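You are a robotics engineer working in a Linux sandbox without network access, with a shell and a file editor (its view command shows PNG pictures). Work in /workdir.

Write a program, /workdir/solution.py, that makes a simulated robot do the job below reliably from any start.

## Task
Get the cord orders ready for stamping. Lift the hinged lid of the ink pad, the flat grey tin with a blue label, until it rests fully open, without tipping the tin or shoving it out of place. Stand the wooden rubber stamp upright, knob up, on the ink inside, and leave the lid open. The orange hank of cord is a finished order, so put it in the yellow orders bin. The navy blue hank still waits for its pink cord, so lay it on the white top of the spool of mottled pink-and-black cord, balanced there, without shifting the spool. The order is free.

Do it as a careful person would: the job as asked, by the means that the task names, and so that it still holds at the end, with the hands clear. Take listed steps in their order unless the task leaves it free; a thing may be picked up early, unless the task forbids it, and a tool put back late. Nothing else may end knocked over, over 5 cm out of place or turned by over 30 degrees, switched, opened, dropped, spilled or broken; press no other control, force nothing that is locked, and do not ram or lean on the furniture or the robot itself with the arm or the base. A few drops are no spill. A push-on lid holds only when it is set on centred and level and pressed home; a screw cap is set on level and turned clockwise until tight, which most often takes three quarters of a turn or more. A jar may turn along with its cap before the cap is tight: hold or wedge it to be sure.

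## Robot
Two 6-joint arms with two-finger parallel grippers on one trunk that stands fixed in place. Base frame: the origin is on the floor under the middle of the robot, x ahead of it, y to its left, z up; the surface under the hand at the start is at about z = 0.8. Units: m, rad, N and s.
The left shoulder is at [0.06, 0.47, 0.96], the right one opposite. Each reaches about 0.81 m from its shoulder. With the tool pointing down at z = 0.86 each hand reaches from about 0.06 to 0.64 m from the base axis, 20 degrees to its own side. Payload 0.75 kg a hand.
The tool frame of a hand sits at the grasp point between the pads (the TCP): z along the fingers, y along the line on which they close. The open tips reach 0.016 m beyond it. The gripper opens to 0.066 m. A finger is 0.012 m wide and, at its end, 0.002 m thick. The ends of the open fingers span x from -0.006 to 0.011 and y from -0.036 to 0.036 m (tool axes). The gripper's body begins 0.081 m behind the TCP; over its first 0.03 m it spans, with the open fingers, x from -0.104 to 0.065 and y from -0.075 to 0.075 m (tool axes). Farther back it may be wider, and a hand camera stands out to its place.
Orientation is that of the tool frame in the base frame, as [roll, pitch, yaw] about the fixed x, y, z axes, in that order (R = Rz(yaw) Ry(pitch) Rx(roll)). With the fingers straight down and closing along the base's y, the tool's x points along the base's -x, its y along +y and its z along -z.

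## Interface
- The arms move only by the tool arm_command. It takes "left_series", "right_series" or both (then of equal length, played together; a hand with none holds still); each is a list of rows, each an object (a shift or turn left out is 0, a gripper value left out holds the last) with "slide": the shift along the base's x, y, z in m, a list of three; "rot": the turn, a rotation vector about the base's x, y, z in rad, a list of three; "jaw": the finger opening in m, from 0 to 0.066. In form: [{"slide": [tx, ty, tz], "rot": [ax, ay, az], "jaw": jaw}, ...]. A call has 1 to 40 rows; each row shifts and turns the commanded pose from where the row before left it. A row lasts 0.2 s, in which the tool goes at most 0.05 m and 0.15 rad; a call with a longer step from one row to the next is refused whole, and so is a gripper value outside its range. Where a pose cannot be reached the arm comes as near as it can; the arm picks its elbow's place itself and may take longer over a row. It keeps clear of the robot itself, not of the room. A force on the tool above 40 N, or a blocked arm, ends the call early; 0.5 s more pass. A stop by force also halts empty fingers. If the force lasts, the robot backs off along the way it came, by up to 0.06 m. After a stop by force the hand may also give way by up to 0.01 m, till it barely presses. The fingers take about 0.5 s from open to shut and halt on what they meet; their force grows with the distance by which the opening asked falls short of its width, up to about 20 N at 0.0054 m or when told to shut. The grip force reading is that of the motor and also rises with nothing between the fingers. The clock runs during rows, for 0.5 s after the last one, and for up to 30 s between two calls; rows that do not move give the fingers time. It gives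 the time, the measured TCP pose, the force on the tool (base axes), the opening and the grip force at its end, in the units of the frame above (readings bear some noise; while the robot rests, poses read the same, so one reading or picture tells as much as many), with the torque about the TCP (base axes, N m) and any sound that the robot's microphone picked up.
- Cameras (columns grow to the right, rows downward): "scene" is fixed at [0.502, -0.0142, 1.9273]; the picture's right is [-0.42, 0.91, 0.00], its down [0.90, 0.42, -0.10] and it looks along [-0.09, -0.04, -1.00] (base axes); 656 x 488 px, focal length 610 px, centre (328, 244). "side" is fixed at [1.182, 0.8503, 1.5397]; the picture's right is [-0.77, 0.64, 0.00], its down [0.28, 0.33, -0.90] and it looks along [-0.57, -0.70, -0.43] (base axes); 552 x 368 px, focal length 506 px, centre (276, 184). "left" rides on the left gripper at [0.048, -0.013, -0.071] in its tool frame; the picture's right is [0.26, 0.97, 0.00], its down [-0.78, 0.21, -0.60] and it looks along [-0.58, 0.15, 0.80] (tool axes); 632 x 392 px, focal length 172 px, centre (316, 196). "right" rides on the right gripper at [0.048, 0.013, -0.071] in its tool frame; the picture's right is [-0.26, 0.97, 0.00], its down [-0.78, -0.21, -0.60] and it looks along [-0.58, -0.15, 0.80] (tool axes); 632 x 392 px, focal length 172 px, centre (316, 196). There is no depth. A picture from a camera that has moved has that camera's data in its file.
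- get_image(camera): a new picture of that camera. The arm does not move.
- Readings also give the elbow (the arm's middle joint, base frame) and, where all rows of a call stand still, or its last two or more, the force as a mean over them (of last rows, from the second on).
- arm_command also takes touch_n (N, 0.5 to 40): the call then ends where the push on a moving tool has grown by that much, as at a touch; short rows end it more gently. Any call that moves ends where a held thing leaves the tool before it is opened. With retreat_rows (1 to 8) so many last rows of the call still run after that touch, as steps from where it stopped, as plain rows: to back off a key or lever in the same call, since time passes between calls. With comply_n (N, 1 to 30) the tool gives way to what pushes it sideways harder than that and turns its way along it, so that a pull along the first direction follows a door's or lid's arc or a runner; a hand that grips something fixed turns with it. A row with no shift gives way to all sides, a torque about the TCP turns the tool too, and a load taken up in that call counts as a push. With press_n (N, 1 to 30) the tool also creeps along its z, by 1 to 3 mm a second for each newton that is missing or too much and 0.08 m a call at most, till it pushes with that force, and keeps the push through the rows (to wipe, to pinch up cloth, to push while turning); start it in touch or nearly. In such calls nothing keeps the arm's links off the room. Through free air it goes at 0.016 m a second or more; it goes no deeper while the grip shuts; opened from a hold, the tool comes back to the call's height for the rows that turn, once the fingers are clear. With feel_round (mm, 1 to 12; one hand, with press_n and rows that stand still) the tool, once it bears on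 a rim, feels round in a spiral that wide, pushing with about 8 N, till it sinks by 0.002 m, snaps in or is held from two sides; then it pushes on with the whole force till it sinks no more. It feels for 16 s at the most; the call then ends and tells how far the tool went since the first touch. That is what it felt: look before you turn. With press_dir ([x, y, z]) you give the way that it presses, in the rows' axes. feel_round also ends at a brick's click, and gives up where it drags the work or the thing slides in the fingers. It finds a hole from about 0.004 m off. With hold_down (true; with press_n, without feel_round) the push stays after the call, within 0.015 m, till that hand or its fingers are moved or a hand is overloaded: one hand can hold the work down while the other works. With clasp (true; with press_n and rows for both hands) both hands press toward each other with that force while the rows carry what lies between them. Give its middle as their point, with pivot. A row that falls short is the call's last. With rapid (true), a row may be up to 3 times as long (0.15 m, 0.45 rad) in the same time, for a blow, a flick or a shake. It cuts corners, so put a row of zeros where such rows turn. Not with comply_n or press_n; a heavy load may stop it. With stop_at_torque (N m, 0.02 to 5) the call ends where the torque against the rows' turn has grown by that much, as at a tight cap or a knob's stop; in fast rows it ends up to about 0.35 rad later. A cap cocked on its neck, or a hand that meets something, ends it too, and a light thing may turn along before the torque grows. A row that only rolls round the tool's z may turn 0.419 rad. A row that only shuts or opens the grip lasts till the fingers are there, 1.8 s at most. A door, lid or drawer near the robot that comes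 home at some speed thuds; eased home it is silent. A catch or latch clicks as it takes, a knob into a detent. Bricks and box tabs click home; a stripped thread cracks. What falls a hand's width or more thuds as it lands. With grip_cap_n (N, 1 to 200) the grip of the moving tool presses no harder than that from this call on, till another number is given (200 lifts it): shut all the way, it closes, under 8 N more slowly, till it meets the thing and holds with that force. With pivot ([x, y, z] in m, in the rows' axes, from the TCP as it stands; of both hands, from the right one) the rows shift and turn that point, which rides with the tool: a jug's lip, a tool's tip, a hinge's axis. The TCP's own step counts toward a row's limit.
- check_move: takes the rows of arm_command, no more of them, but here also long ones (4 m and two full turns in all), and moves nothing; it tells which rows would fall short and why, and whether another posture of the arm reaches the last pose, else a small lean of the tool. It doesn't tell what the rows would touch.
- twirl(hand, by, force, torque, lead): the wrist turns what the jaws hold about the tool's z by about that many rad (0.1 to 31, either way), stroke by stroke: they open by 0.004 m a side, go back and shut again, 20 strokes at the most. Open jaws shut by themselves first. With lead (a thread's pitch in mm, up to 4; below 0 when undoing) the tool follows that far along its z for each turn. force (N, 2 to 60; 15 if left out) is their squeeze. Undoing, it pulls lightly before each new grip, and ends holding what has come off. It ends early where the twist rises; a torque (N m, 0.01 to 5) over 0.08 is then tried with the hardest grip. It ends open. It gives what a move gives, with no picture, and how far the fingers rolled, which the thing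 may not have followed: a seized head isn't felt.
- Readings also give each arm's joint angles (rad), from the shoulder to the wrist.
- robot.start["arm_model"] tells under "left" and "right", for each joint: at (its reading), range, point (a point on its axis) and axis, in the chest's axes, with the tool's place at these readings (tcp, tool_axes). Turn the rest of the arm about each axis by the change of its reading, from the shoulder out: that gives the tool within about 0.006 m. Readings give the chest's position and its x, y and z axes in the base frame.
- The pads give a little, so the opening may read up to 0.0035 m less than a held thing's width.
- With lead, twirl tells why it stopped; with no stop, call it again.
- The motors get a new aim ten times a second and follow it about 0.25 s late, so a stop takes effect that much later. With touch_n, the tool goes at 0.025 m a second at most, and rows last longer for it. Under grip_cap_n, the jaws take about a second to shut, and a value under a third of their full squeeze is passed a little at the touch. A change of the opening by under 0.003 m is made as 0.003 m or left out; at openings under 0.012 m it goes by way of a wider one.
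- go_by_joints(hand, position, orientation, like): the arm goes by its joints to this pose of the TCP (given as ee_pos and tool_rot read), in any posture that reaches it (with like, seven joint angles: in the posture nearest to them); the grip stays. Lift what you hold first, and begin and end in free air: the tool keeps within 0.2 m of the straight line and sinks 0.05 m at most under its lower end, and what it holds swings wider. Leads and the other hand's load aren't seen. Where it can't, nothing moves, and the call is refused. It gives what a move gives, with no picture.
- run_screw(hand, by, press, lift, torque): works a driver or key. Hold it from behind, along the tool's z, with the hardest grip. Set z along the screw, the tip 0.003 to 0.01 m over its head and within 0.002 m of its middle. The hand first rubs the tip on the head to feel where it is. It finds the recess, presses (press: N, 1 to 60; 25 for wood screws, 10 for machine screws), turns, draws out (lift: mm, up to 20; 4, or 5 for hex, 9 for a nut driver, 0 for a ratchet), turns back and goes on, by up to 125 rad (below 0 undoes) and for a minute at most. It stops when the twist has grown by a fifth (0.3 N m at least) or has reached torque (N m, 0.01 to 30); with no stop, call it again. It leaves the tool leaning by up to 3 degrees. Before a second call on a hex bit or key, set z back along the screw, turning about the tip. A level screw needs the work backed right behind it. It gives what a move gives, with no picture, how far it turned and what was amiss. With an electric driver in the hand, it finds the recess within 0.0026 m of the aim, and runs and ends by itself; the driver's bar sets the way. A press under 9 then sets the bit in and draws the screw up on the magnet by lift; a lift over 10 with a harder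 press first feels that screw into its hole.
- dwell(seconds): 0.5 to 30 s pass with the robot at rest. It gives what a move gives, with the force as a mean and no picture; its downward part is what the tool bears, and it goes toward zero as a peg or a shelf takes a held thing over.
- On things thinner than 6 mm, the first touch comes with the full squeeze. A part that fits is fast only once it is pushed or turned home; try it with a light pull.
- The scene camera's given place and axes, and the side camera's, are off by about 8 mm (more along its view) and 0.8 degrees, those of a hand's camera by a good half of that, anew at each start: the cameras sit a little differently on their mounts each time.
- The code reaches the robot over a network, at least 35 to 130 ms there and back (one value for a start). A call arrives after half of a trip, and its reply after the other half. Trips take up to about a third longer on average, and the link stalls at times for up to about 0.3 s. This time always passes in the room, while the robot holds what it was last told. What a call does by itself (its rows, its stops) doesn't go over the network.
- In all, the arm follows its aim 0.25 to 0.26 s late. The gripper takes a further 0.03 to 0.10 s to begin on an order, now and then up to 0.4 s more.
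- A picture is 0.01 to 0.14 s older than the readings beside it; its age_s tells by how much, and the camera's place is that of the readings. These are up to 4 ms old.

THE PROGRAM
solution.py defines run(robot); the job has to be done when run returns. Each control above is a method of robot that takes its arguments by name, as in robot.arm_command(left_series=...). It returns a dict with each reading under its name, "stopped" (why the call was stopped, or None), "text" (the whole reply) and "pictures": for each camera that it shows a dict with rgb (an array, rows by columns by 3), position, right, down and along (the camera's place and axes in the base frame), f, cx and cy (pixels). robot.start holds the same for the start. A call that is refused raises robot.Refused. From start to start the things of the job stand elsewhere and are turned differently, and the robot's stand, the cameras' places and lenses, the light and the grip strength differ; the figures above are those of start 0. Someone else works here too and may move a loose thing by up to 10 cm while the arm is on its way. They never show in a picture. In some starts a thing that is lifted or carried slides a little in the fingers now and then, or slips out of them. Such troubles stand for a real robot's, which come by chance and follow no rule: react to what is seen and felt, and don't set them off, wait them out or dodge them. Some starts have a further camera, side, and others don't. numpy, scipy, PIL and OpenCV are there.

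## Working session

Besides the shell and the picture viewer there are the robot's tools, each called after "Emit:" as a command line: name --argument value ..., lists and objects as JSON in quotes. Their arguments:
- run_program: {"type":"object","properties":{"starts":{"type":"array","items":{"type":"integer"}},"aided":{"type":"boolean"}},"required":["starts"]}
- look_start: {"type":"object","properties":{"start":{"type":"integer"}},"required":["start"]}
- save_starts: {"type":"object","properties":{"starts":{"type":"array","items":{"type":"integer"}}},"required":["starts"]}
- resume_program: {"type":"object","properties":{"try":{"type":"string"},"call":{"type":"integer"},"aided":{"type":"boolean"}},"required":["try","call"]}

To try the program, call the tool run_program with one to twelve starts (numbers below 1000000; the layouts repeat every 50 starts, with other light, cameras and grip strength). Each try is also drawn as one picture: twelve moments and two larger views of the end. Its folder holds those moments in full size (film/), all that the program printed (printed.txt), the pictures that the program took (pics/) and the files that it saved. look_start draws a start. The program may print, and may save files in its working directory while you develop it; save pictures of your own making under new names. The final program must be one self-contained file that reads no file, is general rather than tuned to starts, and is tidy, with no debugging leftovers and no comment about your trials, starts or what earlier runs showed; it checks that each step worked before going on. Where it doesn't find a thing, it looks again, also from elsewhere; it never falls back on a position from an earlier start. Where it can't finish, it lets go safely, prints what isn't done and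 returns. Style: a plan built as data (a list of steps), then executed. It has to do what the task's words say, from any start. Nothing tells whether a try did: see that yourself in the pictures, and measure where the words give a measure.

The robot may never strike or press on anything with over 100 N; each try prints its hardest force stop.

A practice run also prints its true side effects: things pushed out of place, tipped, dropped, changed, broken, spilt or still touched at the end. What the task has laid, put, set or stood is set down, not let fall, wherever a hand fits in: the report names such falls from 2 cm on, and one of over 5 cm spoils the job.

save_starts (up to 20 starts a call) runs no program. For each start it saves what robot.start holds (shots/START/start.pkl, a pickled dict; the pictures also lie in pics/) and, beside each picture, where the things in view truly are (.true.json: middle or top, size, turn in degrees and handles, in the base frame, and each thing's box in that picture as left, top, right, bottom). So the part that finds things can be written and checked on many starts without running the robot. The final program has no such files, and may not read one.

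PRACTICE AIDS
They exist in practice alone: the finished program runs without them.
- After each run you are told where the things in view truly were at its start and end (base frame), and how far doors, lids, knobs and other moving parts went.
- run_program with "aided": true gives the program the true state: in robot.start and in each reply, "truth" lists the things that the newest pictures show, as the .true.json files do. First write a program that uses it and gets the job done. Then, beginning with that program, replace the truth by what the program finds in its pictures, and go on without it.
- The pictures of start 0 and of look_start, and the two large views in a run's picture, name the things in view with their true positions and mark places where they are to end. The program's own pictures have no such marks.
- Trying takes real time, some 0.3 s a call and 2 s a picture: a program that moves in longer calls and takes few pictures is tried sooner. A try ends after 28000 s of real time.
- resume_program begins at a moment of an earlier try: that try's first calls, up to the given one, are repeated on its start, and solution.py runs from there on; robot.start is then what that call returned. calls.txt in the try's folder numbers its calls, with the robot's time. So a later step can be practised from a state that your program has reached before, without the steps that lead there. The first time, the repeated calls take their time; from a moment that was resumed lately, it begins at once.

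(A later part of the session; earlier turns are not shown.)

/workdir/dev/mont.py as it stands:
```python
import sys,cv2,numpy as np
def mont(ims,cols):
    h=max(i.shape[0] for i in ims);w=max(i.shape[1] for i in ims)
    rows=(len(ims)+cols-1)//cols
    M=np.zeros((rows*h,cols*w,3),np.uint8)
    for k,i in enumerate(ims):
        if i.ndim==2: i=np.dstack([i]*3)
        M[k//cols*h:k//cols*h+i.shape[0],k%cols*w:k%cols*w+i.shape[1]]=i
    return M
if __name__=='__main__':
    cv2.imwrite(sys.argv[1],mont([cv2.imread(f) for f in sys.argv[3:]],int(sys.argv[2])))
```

View /tmp/m.png

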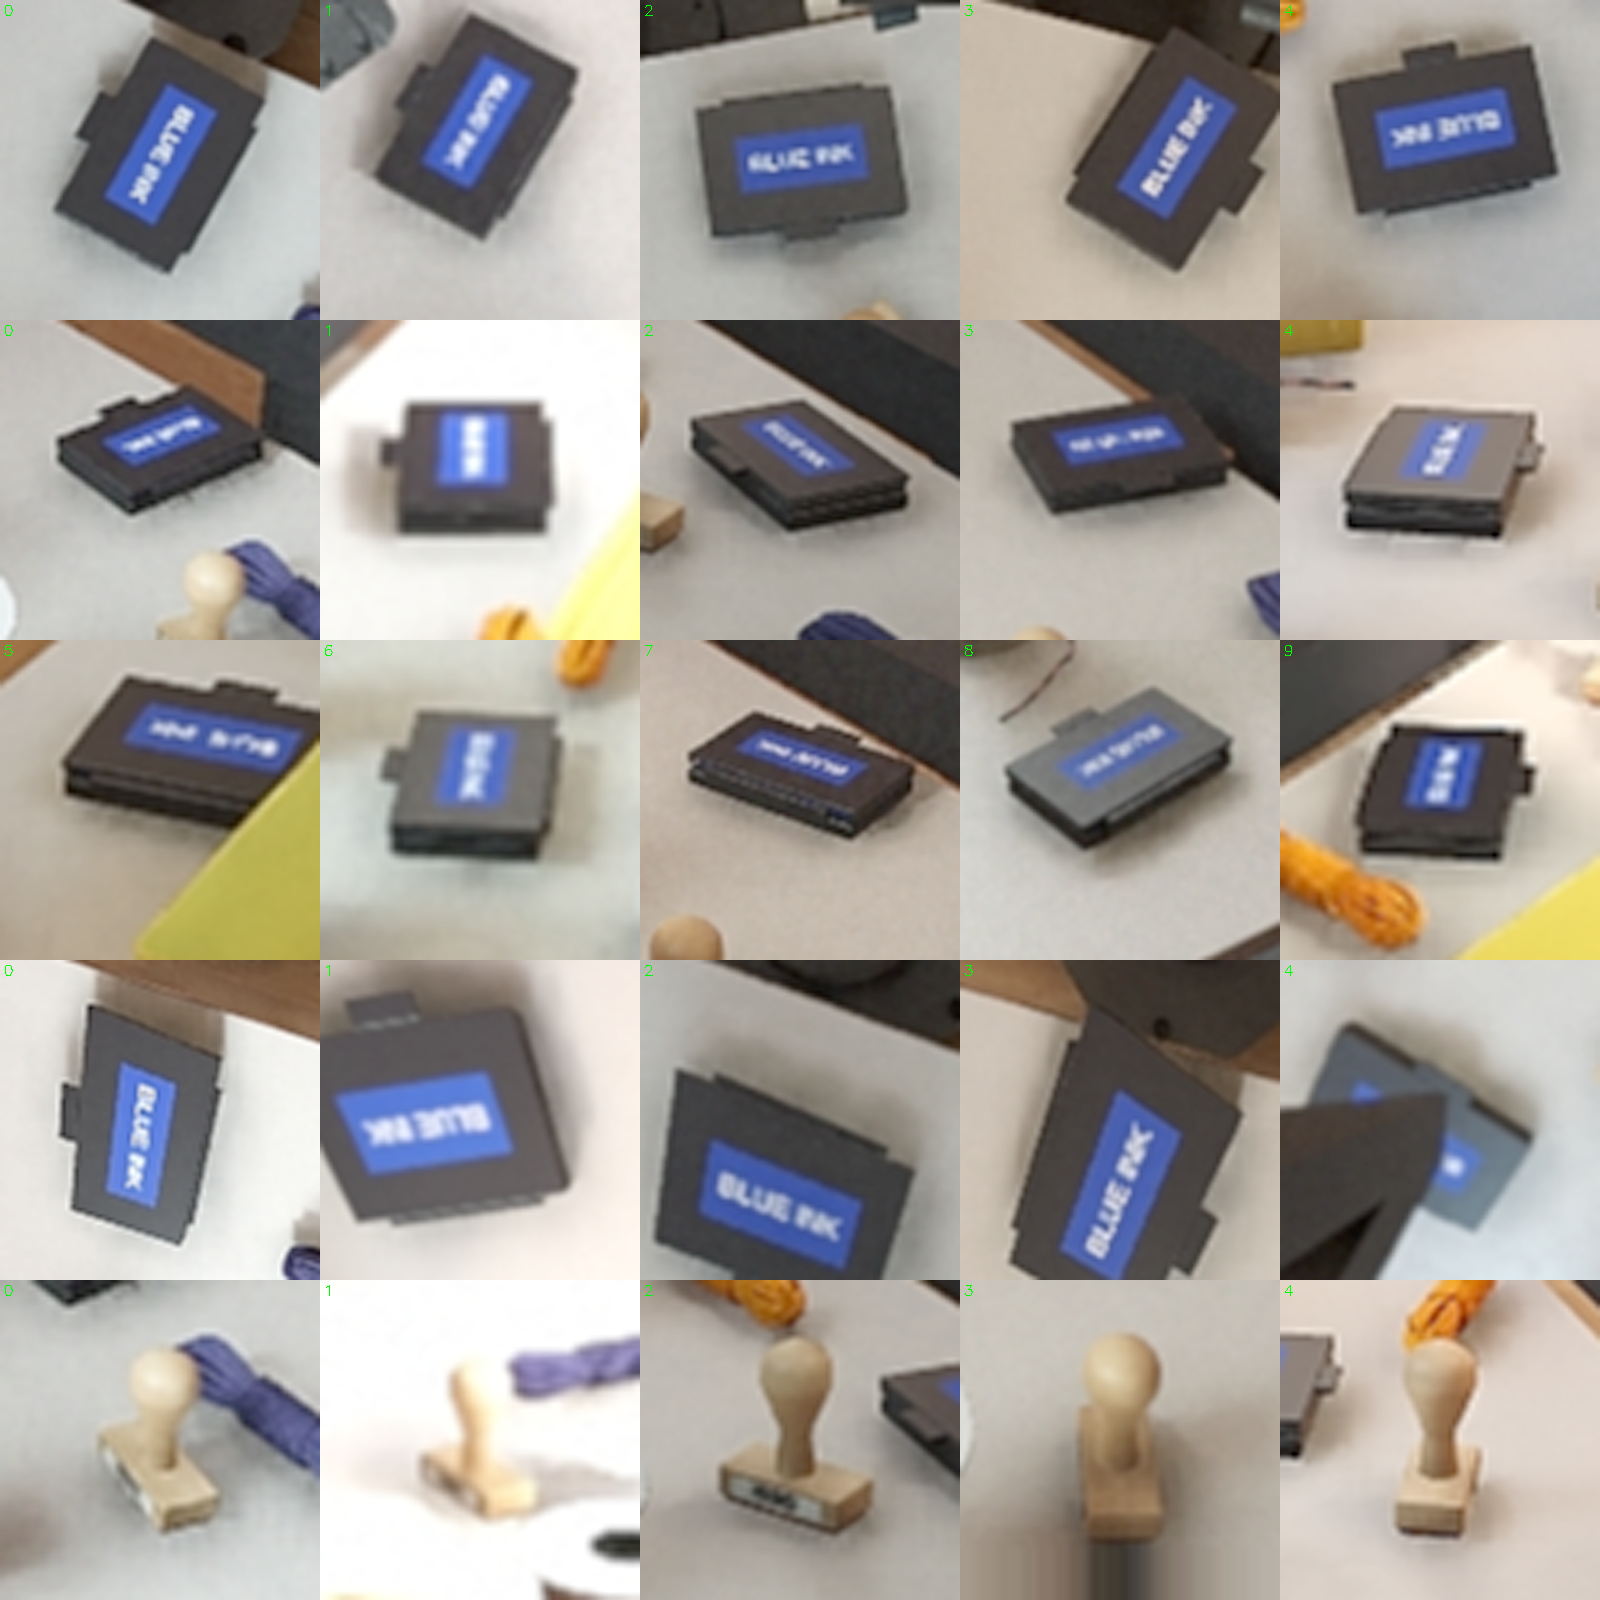

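View /tmp/m2.png

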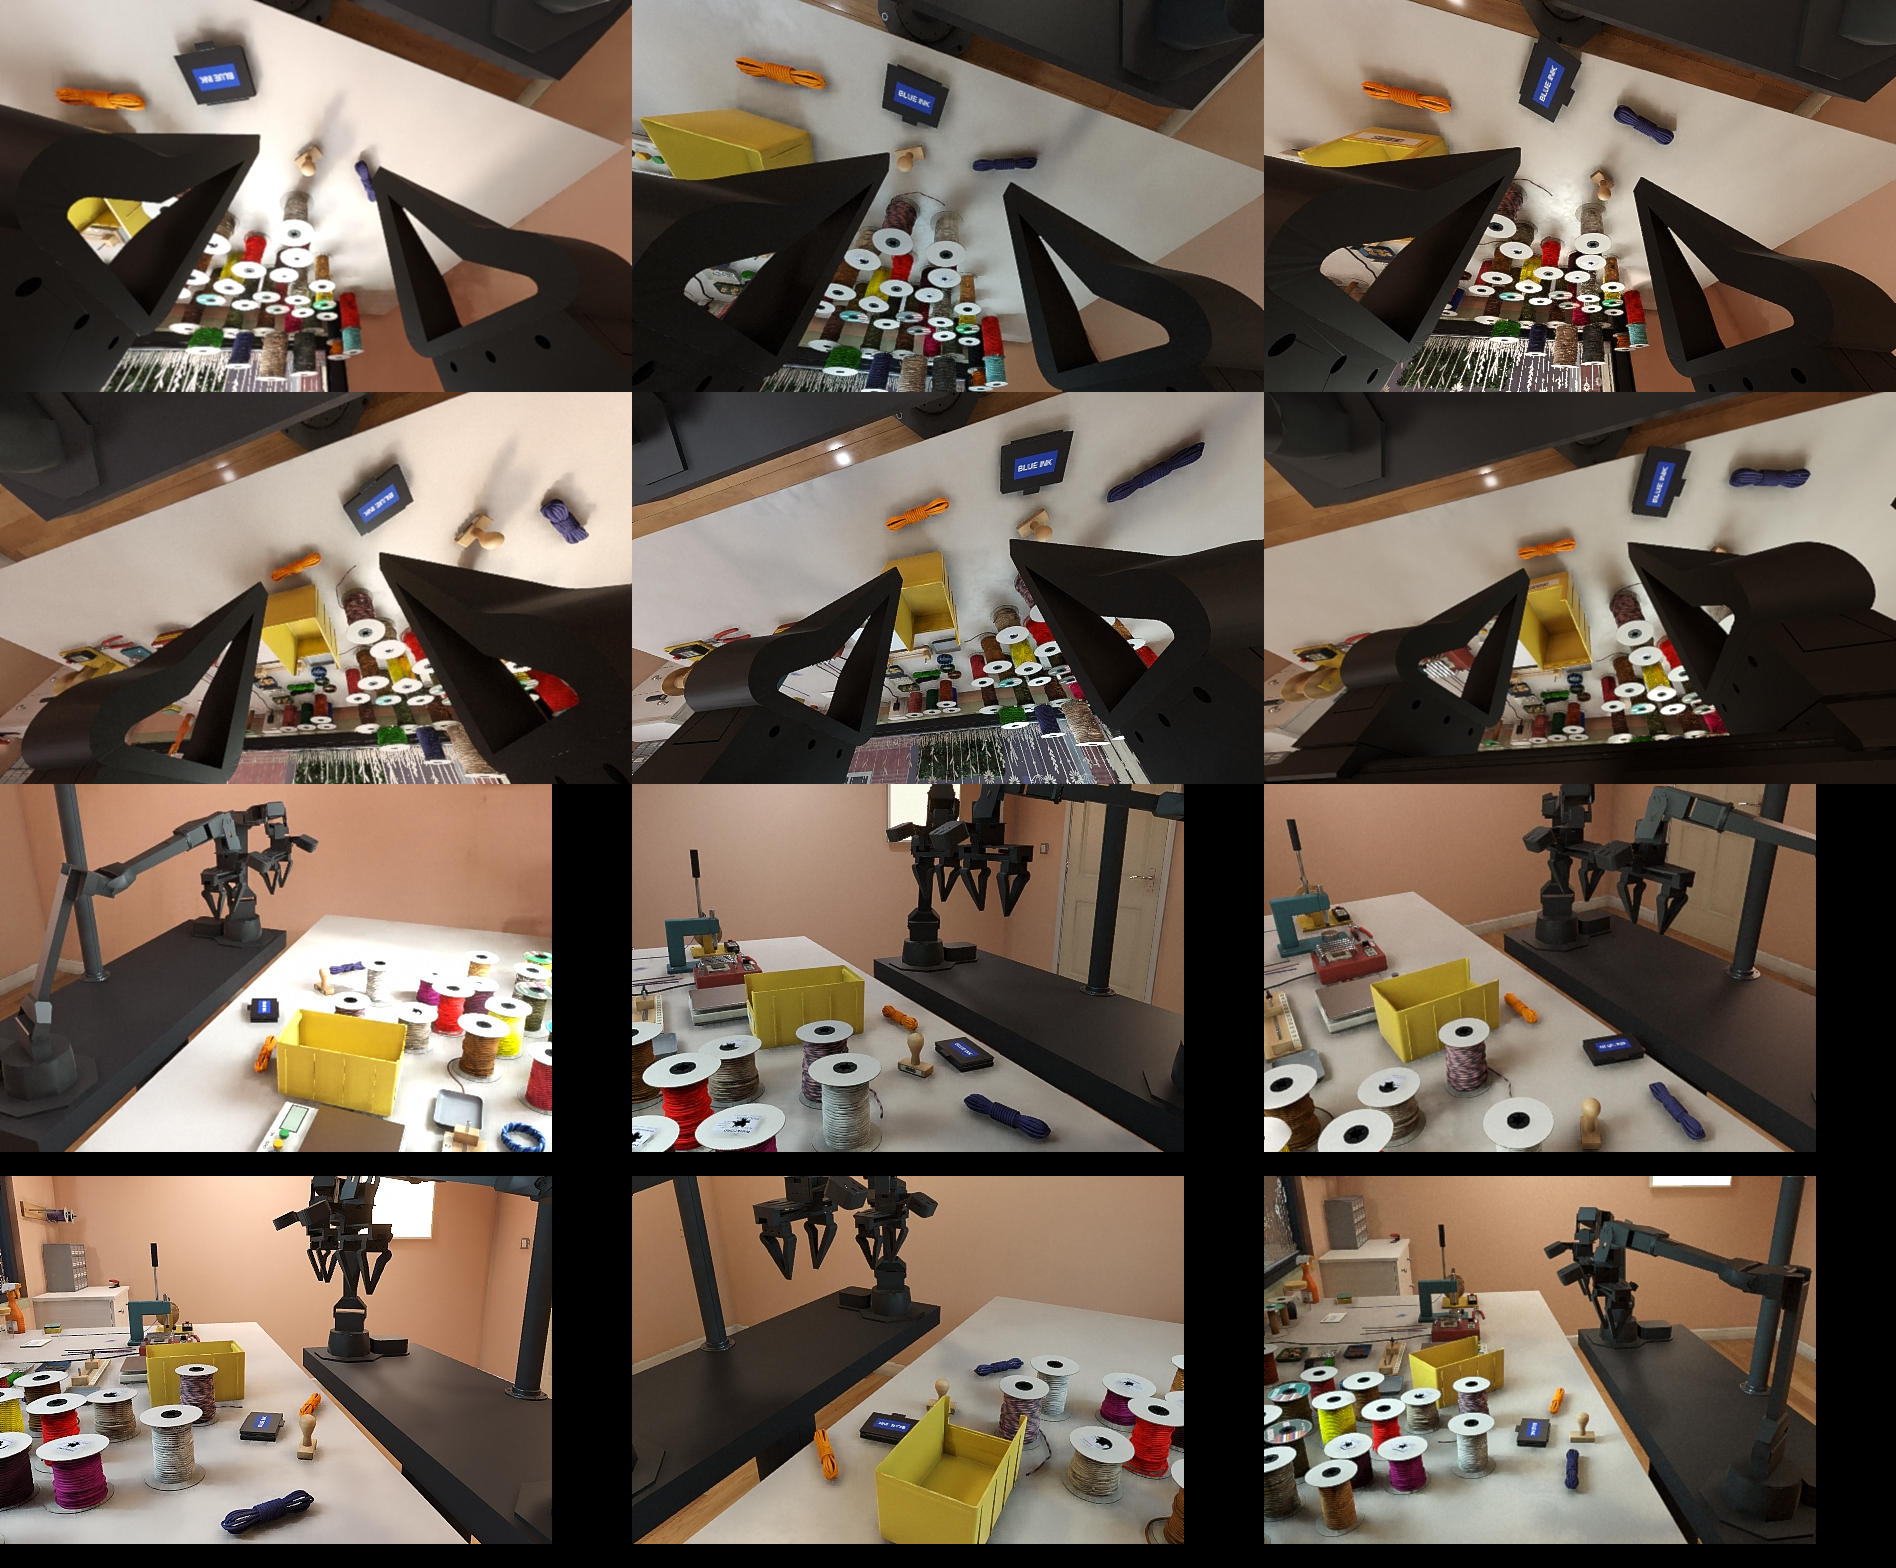

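```bash
cd /workdir; cat > dev/base0.py <<'E'
import numpy as np, pickle, time
from scipy.spatial.transform import Rotation as Rot
np.set_printoptions(precision=4, suppress=True, linewidth=160)
DOWN=np.diag([-1.,1,-1])
def rv(v): return Rot.from_rotvec(v).as_matrix()
def Rz(a): return rv([0,0,a])
class H:
    def __init__(s,robot):
        s.r=robot; s.last=robot.start; s.log=[]
        s.cmd={h:s.pose(h) for h in('left','right')}
    def pose(s,h): return np.array(s.last[h+'_ee_pos']),Rot.from_euler('xyz',s.last[h+'_tool_rot']).as_matrix()
    def go(s,h,p=None,R=None,jaw=None,v=0.04,w=0.12,tail=0,**kw):
        p0,R0=s.cmd[h]
        p=p0 if p is None else np.array(p,float); R=R0 if R is None else R
        d=p-p0; r=Rot.from_matrix(R@R0.T).as_rotvec()
        n=max(1,int(np.ceil(max(np.linalg.norm(d)/v,np.linalg.norm(r)/w))))
        rows=[dict(slide=(d/n).tolist(),rot=(r/n).tolist()) for i in range(n)]+[{} for i in range(tail)]
        if jaw is not None:
            for x in rows: x['jaw']=jaw
        for i in range(0,len(rows),40):
            s.last=s.r.arm_command(**{h+'_series':rows[i:i+40]},**kw)
        s.cmd[h]=(p,R)
        s.rep(h)
    def rep(s,h):
        q,Q=s.pose(h);p,R=s.cmd[h]
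        print(h,'t',s.last['time_s'],'cmd',p,'err mm',np.round((q-p)*1e3,1),'deg',np.round(np.degrees(Rot.from_matrix(Q@R.T).as_rotvec()),1),'F',s.last[h+'_contact_force'],'w',s.last[h+'_grip_width'],s.last['stopped'],list(s.last.get('pictures',{})))
    def pic(s,c,tag=''):
        o=s.r.get_image(camera=c)
        s.log.append(dict(cam=c,tag=tag,pic=o['pictures'][c],read={k:v for k,v in s.last.items() if k not in('pictures',)},truth=o.get('truth')))
        return o
    def save(s): pickle.dump(s.log,open('log.pkl','wb'))
def truth(d,name):
    T=d['truth']
    if isinstance(T,dict): T=T.get('things',T)
    for t in T:
        if t['name']==name: return t
E
cat dev/base0.py - > solution.py <<'E'
def run(robot):
    h=H(robot)
    print(robot.start['truth'])
    lid=truth(robot.start,"ink pad's lid"); tin=truth(robot.start,'ink pad')
    c=np.array(tin['centre'])
    h.go('right',[0.25,-0.4,1.1]); print(h.last['text']); print(h.last.keys())
    h.go('left',[c[0],c[1],0.95])
    o=h.pic('left'); print(o['text'],o.keys())
    h.go('left'); h.go('left',tail=4)
    h.go('left',[c[0],c[1],0.90]); h.pic('left')
    h.go('left',[c[0],c[1],0.86]); h.pic('left'); h.pic('side'); h.pic('scene')
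    h.go('left',jaw=0.03,tail=3); h.pic('left'); h.pic('side')
    h.go('left',jaw=0.0,tail=3); h.pic('left'); h.pic('side'); h.pic('scene')
    h.go('left',jaw=0.066,tail=3)
    for d in ([.002,0,0],[.002,0,0],[.002,0,0],[-.002,0,0],[-.002,0,0],[-.002,0,0],[0,.002,0],[0,.002,0],[0,.002,0],[0,-.002,0],[0,-.002,0],[0,-.002,0],[0,0,.002],[0,0,.002],[0,0,.002],[0,0,.002],[0,0,.002],[0,0,-.002],[0,0,-.002],[0,0,-.002]):
        h.go('left',h.cmd['left'][0]+d)
    h.go('left',[c[0],c[1],0.90])
    h.go('left',[c[0],c[1]-0.02,0.88],Rz(np.pi/2)@DOWN); h.pic('left');h.pic('side')
    h.go('left',[c[0],c[1]-0.06,0.85],rv([0.6,0,0])@Rz(np.pi/2)@DOWN); h.pic('left');h.pic('side')
    h.go('left',[c[0],c[1],0.92],DOWN); h.pic('left')
    h.go('left',[c[0],c[1],0.92],Rz(-np.pi/2)@DOWN); h.pic('left')
    print(robot.check_move(left_series=[dict(slide=[0.3,-0.1,0])])['text'])
    h.save()
E
```

```text
(no output)
```

Emit:
run_program --starts '[0]' --aided true

```text
start 0: the program ran to its end; ended at 46 s after 51 calls; force stops 0; side effects: none; picture: runs/003_start0/film.png
truly, at the start (base frame, m): ink pad's lid middle [0.343, 0.091, 0.818], turned to -0.0 degrees (shut 0.0, open 130.0); rubber stamp middle [0.469, 0.25, 0.839], turned 72.0 degrees; ink pad middle [0.343, 0.096, 0.808], turned -5.0 degrees; orange hank of cord middle [0.519, -0.055, 0.815], turned -12.0 degrees; order bin middle [0.591, -0.221, 0.862], turned 97.0 degrees; navy blue hank of cord middle [0.4, 0.266, 0.815], turned 85.0 degrees; pink camouflage cord spool middle [0.639, 0.081, 0.859], turned -103.0 degrees; white cord spool middle [0.647, 0.216, 0.856], turned -90.0 degrees
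truly, at the end (base frame, m): ink pad's lid middle [0.343, 0.091, 0.818], turned to -0.0 degrees (shut 0.0, open 130.0); rubber stamp middle [0.469, 0.25, 0.839], turned 72.0 degrees; ink pad middle [0.343, 0.096, 0.808], turned -5.0 degrees; orange hank of cord middle [0.519, -0.055, 0.815], turned -12.0 degrees; order bin middle [0.591, -0.221, 0.862], turned 97.0 degrees; navy blue hank of cord middle [0.4, 0.266, 0.815], turned 85.0 degrees; pink camouflage cord spool middle [0.639, 0.081, 0.859], turned -103.0 degrees; white cord spool middle [0.647, 0.216, 0.856], turned -90.0 degrees; pink camouflage cord end middle [0.684, 0.048, 0.804]; beige diamond cord spool middle [0.771, 0.009, 0.843], turned -81.0 degrees
truly, parts that move: ink pad's lid turns from 0 (shut) to 130 (open) degrees: -0 at the start, -0 to -0 on the way, -0 at the end; scale's ON key slides from 0 (shut) to 4 (open) mm: -0 at the start, -0 to -0 on the way, -0 at the end
 0.0655 None []
left t 20.5 cmd [0.343 0.096 0.86 ] err mm [-1.5  3.5 -1.9] deg [-0.1  0.1  0. ] F [4.9, -5.7, 2.0] w 0.0655 None []
left t 21.3 cmd [0.343 0.098 0.86 ] err mm [-2.4  3.  -3.7] deg [ 0.1  0.1 -0. ] F [5.2, -8.6, 1.5] w 0.0655 None []
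left t 22.2 cmd [0.343 0.1   0.86 ] err mm [-3.7  2.8 -5.9] deg [0.4 0.3 0.1] F [6.3, -9.5, 0.2] w 0.0655 None []
left t 23.0 cmd [0.343 0.102 0.86 ] err mm [-4.3  4.1 -8.7] deg [0.7 0.6 0.1] F [8.2, -11.7, -0.9] w 0.0655 None []
left t 23.9 cmd [0.343 0.1   0.86 ] err mm [-4.3  6.2 -8.7] deg [0.7 0.6 0.1] F [0.7, -1.2, -2.7] w 0.0655 None []
left t 24.7 cmd [0.343 0.098 0.86 ] err mm [-4.   7.  -7.6] deg [0.5 0.5 0.1] F [-3.6, 7.2, -4.2] w 0.0655 None []
left t 25.5 cmd [0.343 0.096 0.86 ] err mm [-3.6  6.8 -5.8] deg [0.3 0.3 0.1] F [-4.6, 8.9, -2.6] w 0.0655 None []
left t 26.4 cmd [0.343 0.096 0.862] err mm [-3.4  6.7 -7.2] deg [0.3 0.3 0.1] F [-6.4, 8.1, -3.1] w 0.0655 None []
left t 27.2 cmd [0.343 0.096 0.864] err mm [-3.4  6.5 -8.1] deg [ 0.4  0.3 -0. ] F [-4.4, 8.0, -3.8] w 0.0655 None []
left t 28.1 cmd [0.343 0.096 0.866] err mm [-3.6  6.3 -8.9] deg [ 0.5  0.5 -0. ] F [-4.5, 5.9, -5.0] w 0.0655 None []
left t 28.9 cmd [0.343 0.096 0.868] err mm [ -3.9   6.7 -10.4] deg [ 0.7  0.6 -0. ] F [-3.8, 6.0, -5.2] w 0.0655 None []
left t 29.8 cmd [0.343 0.096 0.87 ] err mm [ -3.8   6.8 -11.3] deg [0.8 0.7 0.1] F [-2.6, 5.8, -4.7] w 0.0655 None []
left t 30.6 cmd [0.343 0.096 0.868] err mm [-3.7  6.5 -9. ] deg [0.7 0.6 0.1] F [-2.8, 5.1, -4.4] w 0.0655 None []
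left t 31.4 cmd [0.343 0.096 0.866] err mm [-3.2  6.  -6.8] deg [ 0.6  0.5 -0. ] F [4.4, -3.4, -0.4] w 0.0655 None []
left t 32.3 cmd [0.343 0.096 0.864] err mm [-2.7  5.1 -5. ] deg [ 0.3  0.3 -0. ] F [3.4, -3.5, 0.0] w 0.0655 None []
left t 33.1 cmd [0.343 0.096 0.9  ] err mm [ -4.2   7.3 -17.8] deg [1.3 1.  0.1] F [0.0, 0.1, -8.1] w 0.0655 None []
left t 36.7 cmd [0.343 0.076 0.88 ] err mm [-3.1  6.1  0.4] deg [ 1.4 -0.2 -0.1] F [-10.3, 14.0, -0.3] w 0.0655 None []
left t 38.8 cmd [0.343 0.036 0.85 ] err mm [-3.   7.7  2.1] deg [-2.1 -0.4 -0.4] F [-8.5, 18.8, -1.7] w 0.0655 None []
left t 42.5 cmd [0.343 0.096 0.92 ] err mm [ -4.1   7.7 -10.5] deg [1.1 3.7 0.2] F [11.9, -14.7, -1.6] w 0.0655 None []
left t 46.1 cmd [0.343 0.096 0.92 ] err mm [-3.   9.6 -1.7] deg [3.6 1.9 0.6] F [-3.4, 5.7, -1.6] w 0.0655 None []
left hand would fall short: row 1 (row 1: the arm is stretched; short by 0.189 m and 0.0 rad; no clear posture reaches the last pose from here)
```

```bash
cd /workdir; ls runs/003_start0 runs/003_start0/pics; head -c 9000 runs/003_start0/printed.txt | tail -c +1300 | head -75; python3 dev/mont.py /tmp/m.png 3 runs/003_start0/pics/*left.png;  python3 dev/mont.py /tmp/m2.png 3 runs/003_start0/pics/0{0[1-9],[1-9]?}_s*.png
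```

```text
runs/003_start0:
calls.txt
film
film.png
log.pkl
pics
printed.txt
solution.py

runs/003_start0/pics:
000_left.json
000_left.png
000_right.json
000_right.png
000_scene.json
000_scene.png
000_side.json
000_side.png
003_left.json
003_left.png
008_left.json
008_left.png
010_left.json
010_left.png
011_side.json
011_side.png
012_scene.json
012_scene.png
014_left.json
014_left.png
015_side.json
015_side.png
017_left.json
017_left.png
018_side.json
018_side.png
019_scene.json
019_scene.png
047_left.json
047_left.png
048_side.json
048_side.png
050_left.json
050_left.png
051_side.json
051_side.png
054_left.json
054_left.png
056_left.json
056_left.png
  1.1 ] err mm [ 1.9 -0.3  6.5] deg [0.9 0.2 0.2] F [10.4, 4.5, 6.5] w 0.066 None []
time_s: 2.4
left_ee_pos: [0.3012, 0.1878, 1.1427]
left_tool_rot: [3.133, -0.005, -3.142]
left_contact_force: [3.1, -3.2, 5.3]
left_wrist_torque: [0.11, 0.19, -0.03]
left_grip_width: 0.066
left_grip_force: 0.1
left_joint angles: [0.866, 0.093, 0.0, 1.178, -0.002, 1.883, 0.862]
left_elbow: [0.1161, 0.4039, 1.2529]
right_ee_pos: [0.2519, -0.4003, 1.1065]
right_tool_rot: [3.137, -0.01, -3.137]
right_contact_force: [10.4, 4.5, 6.5]
right_wrist_torque: [0.06, -0.37, -0.05]
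right_grip_width: 0.066
right_grip_force: 0.0
right_joint angles: [0.339, -0.492, 0.0, 1.883, 0.01, 1.759, 0.335]
right_elbow: [-0.0239, -0.5, 1.2529]
right joints allow a turn about the tool's z of: [2.618, -3.316]
chest position: [-0.0001, -0.0001, 0.96]
chest axes: [[1.0, 0.0, 0.0], [0.0, 1.0, 0.0], [0.0, 0.0, 1.0]]
dict_keys(['stopped', 'text', 'time_s', 'left_ee_pos', 'left_tool_rot', 'left_contact_force', 'left_wrist_torque', 'left_grip_width', 'left_grip_force', 'left_joint angles', 'left_elbow', 'right_ee_pos', 'right_tool_rot', 'right_contact_force', 'right_wrist_torque', 'right_grip_width', 'right_grip_force', 'right_joint angles', 'right_elbow', "right joints allow a turn about the tool's z of", 'chest position', 'chest axes', 'truth', 'pictures'])
left t 4.2 cmd [0.343 0.096 0.95 ] err mm [-1.8  3.4  1.9] deg [0.2 0.1 0.1] F [-8.7, 12.0, -2.3] w 0.066 None []
taken dict_keys(['stopped', 'text', 'taken', 'truth', 'pictures'])
left t 5.2 cmd [0.343 0.096 0.95 ] err mm [-1.6  2.4  1.5] deg [ 0.2 -0.   0.1] F [-9.5, 11.6, -1.0] w 0.066 None []
left t 6.9 cmd [0.343 0.096 0.95 ] err mm [-1.5  2.   1.6] deg [ 0.1 -0.  -0.1] F [-8.0, 11.4, -0.6] w 0.066 None []
left t 7.9 cmd [0.343 0.096 0.9  ] err mm [-0.3  0.3  5.2] deg [-0.5 -0.4  0. ] F [1.2, -1.5, 4.3] w 0.066 None []
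left t 9.1 cmd [0.343 0.096 0.86 ] err mm [-1.6  1.7  4.8] deg [-0.4 -0.4  0. ] F [1.3, -3.3, 5.5] w 0.066 None []
left t 11.2 cmd [0.343 0.096 0.86 ] err mm [-1.7  2.1  3.8] deg [-0.4 -0.3  0.1] F [0.7, -1.3, 4.6] w 0.0299 None []
left t 13.1 cmd [0.343 0.096 0.86 ] err mm [-2.1  2.1  2.7] deg [-0.4 -0.2  0.1] F [-3.7, 4.3, 3.0] w 0.0 None []
left t 15.3 cmd [0.343 0.096 0.86 ] err mm [-1.3  2.9  2.3] deg [-0.2 -0.3  0. ] F [-0.8, 3.7, 3.0] w 0.0655 None []
left t 16.3 cmd [0.345 0.096 0.86 ] err mm [-3.6  3.   1.2] deg [-0.1 -0.2  0. ] F [-7.4, 7.6, 1.2] w 0.0655 None []
left t 17.1 cmd [0.347 0.096 0.86 ] err mm [-4.3  3.6  0.8] deg [-0.2 -0.1  0.1] F [-9.9, 9.8, 1.4] w 0.0655 None []
left t 18.0 cmd [0.349 0.096 0.86 ] err mm [-5.   3.5  0.2] deg [-0.2 -0.1  0.1] F [-9.9, 12.7, 0.6] w 0.0655 None []
left t 18.8 cmd [0.347 0.096 0.86 ] err mm [-2.9  3.4  0.2] deg [-0.2 -0.1  0.1] F [-4.4, 5.8, 2.8] w 0.0655 None []
left t 19.6 cmd [0.345 0.096 0.86 ] err mm [-0.8  3.1  0.1] deg [-0.3 -0.2  0.1] F [2.1, -0.8, 3.8] w 0.0655 None []
left t 20.5 cmd [0.343 0.096 0.86 ] err mm [-1.5  3.5 -1.9] deg [-0.1  0.1  0. ] F [4.9, -5.7, 2.0] w 0.0655 None []
left t 21.3 cmd [0.343 0.098 0.86 ] err mm [-2.4  3.  -3.7] deg [ 0.1  0.1 -0. ] F [5.2, -8.6, 1.5] w 0.0655 None []
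left t 22.2 cmd [0.343 0.1   0.86 ] err mm [-3.7  2.8 -5.9] deg [0.4 0.3 0.1] F [6.3, -9.5, 0.2] w 0.0655 None []
left t 23.0 cmd [0.343 0.102 0.86 ] err mm [-4.3  4.1 -8.7] deg [0.7 0.6 0.1] F [8.2, -11.7, -0.9] w 0.0655 None []
left t 23.9 cmd [0.343 0.1   0.86 ] err mm [-4.3  6.2 -8.7] deg [0.7 0.6 0.1] F [0.7, -1.2, -2.7] w 0.0655 None []
left t 24.7 cmd [0.343 0.098 0.86 ] err mm [-4.   7.  -7.6] deg [0.5 0.5 0.1] F [-3.6, 7.2, -4.2] w 0.0655 None []
left t 25.5 cmd [0.343 0.096 0.86 ] err mm [-3.6  6.8 -5.8] deg [0.3 0.3 0.1] F [-4.6, 8.9, -2.6] w 0.0655 None []
left t 26.4 cmd [0.343 0.096 0.862] err mm [-3.4  6.7 -7.2] deg [0.3 0.3 0.1] F [-6.4, 8.1, -3.1] w 0.0655 None []
left t 27.2 cmd [0.343 0.096 0.864] err mm [-3.4  6.5 -8.1] deg [ 0.4  0.3 -0. ] F [-4.4, 8.0, -3.8] w 0.0655 None []
left t 28.1 cmd [0.343 0.096 0.866] err mm [-3.6  6.3 -8.9] deg [ 0.5  0.5 -0. ] F [-4.5, 5.9, -5.0] w 0.0655 None []
left t 28.9 cmd [0.343 0.096 0.868] err mm [ -3.9   6.7 -10.4] deg [ 0.7  0.6 -0. ] F [-3.8, 6.0, -5.2] w 0.0655 None []
left t 29.8 cmd [0.343 0.096 0.87 ] err mm [ -3.8   6.8 -11.3] deg [0.8 0.7 0.1] F [-2.6, 5.8, -4.7] w 0.0655 None []
left t 30.6 cmd [0.343 0.096 0.868] err mm [-3.7  6.5 -9. ] deg [0.7 0.6 0.1] F [-2.8, 5.1, -4.4] w 0.0655 None []
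left t 31.4 cmd [0.343 0.096 0.866] err mm [-3.2  6.  -6.8] deg [ 0.6  0.5 -0. ] F [4.4, -3.4, -0.4] w 0.0655 None []
left t 32.3 cmd [0.343 0.096 0.864] err mm [-2.7  5.1 -5. ] deg [ 0.3  0.3 -0. ] F [3.4, -3.5, 0.0] w 0.0655 None []
left t 33.1 cmd [0.343 0.096 0.9  ] err mm [ -4.2   7.3 -17.8] deg [1.3 1.  0.1] F [0.0, 0.1, -8.1] w 0.0655 None []
left t 36.7 cmd [0.343 0.076 0.88 ] err mm [-3.1  6.1  0.4] deg [ 1.4 -0.2 -0.1] F [-10.3, 14.0, -0.3] w 0.0655 None []
left t 38.8 cmd [0.343 0.036 0.85 ] err mm [-3.   7.7  2.1] deg [-2.1 -0.4 -0.4] F [-8.5, 18.8, -1.7] w 0.0655 None []
left t 42.5 cmd [0.343 0.096 0.92 ] err mm [ -4.1   7.7 -10.5] deg [1.1 3.7 0.2] F [11.9, -14.7, -1.6] w 0.0655 None []
left t 46.1 cmd [0.343 0.096 0.92 ] err mm [-3.   9.6 -1.7] deg [3.6 1.9 0.6] F [-3.4, 5.7, -1.6] w 0.0655 None []
left hand would fall short: row 1 (row 1: the arm is stretched; short by 0.189 m and 0.0 rad; no clear posture reaches the last pose from here)[ WARN:0@0.008] global loadsave.cpp:275 findDecoder imread_('runs/003_start0/pics/00[1-9]_s*.png'): can't open/read file: check file path/integrity
Traceback (most recent call last):
  File "/workdir/dev/mont.py", line 11, in <module>
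    cv2.imwrite(sys.argv[1],mont([cv2.imread(f) for f in sys.argv[3:]],int(sys.argv[2])))
                            ~~~~^^^^^^^^^^^^^^^^^^^^^^^^^^^^^^^^^^^^^^^^^^^^^^^^^^^^^^^^
  File "/workdir/dev/mont.py", line 3, in mont
    h=max(i.shape[0] for i in ims);w=max(i.shape[1] for i in ims)
  File "/workdir/dev/mont.py", line 3, in <genexpr>
    h=max(i.shape[0] for i in ims);w=max(i.shape[1] for i in ims)
          ^^^^^^^
AttributeError: 'NoneType' object has no attribute 'shape'
```

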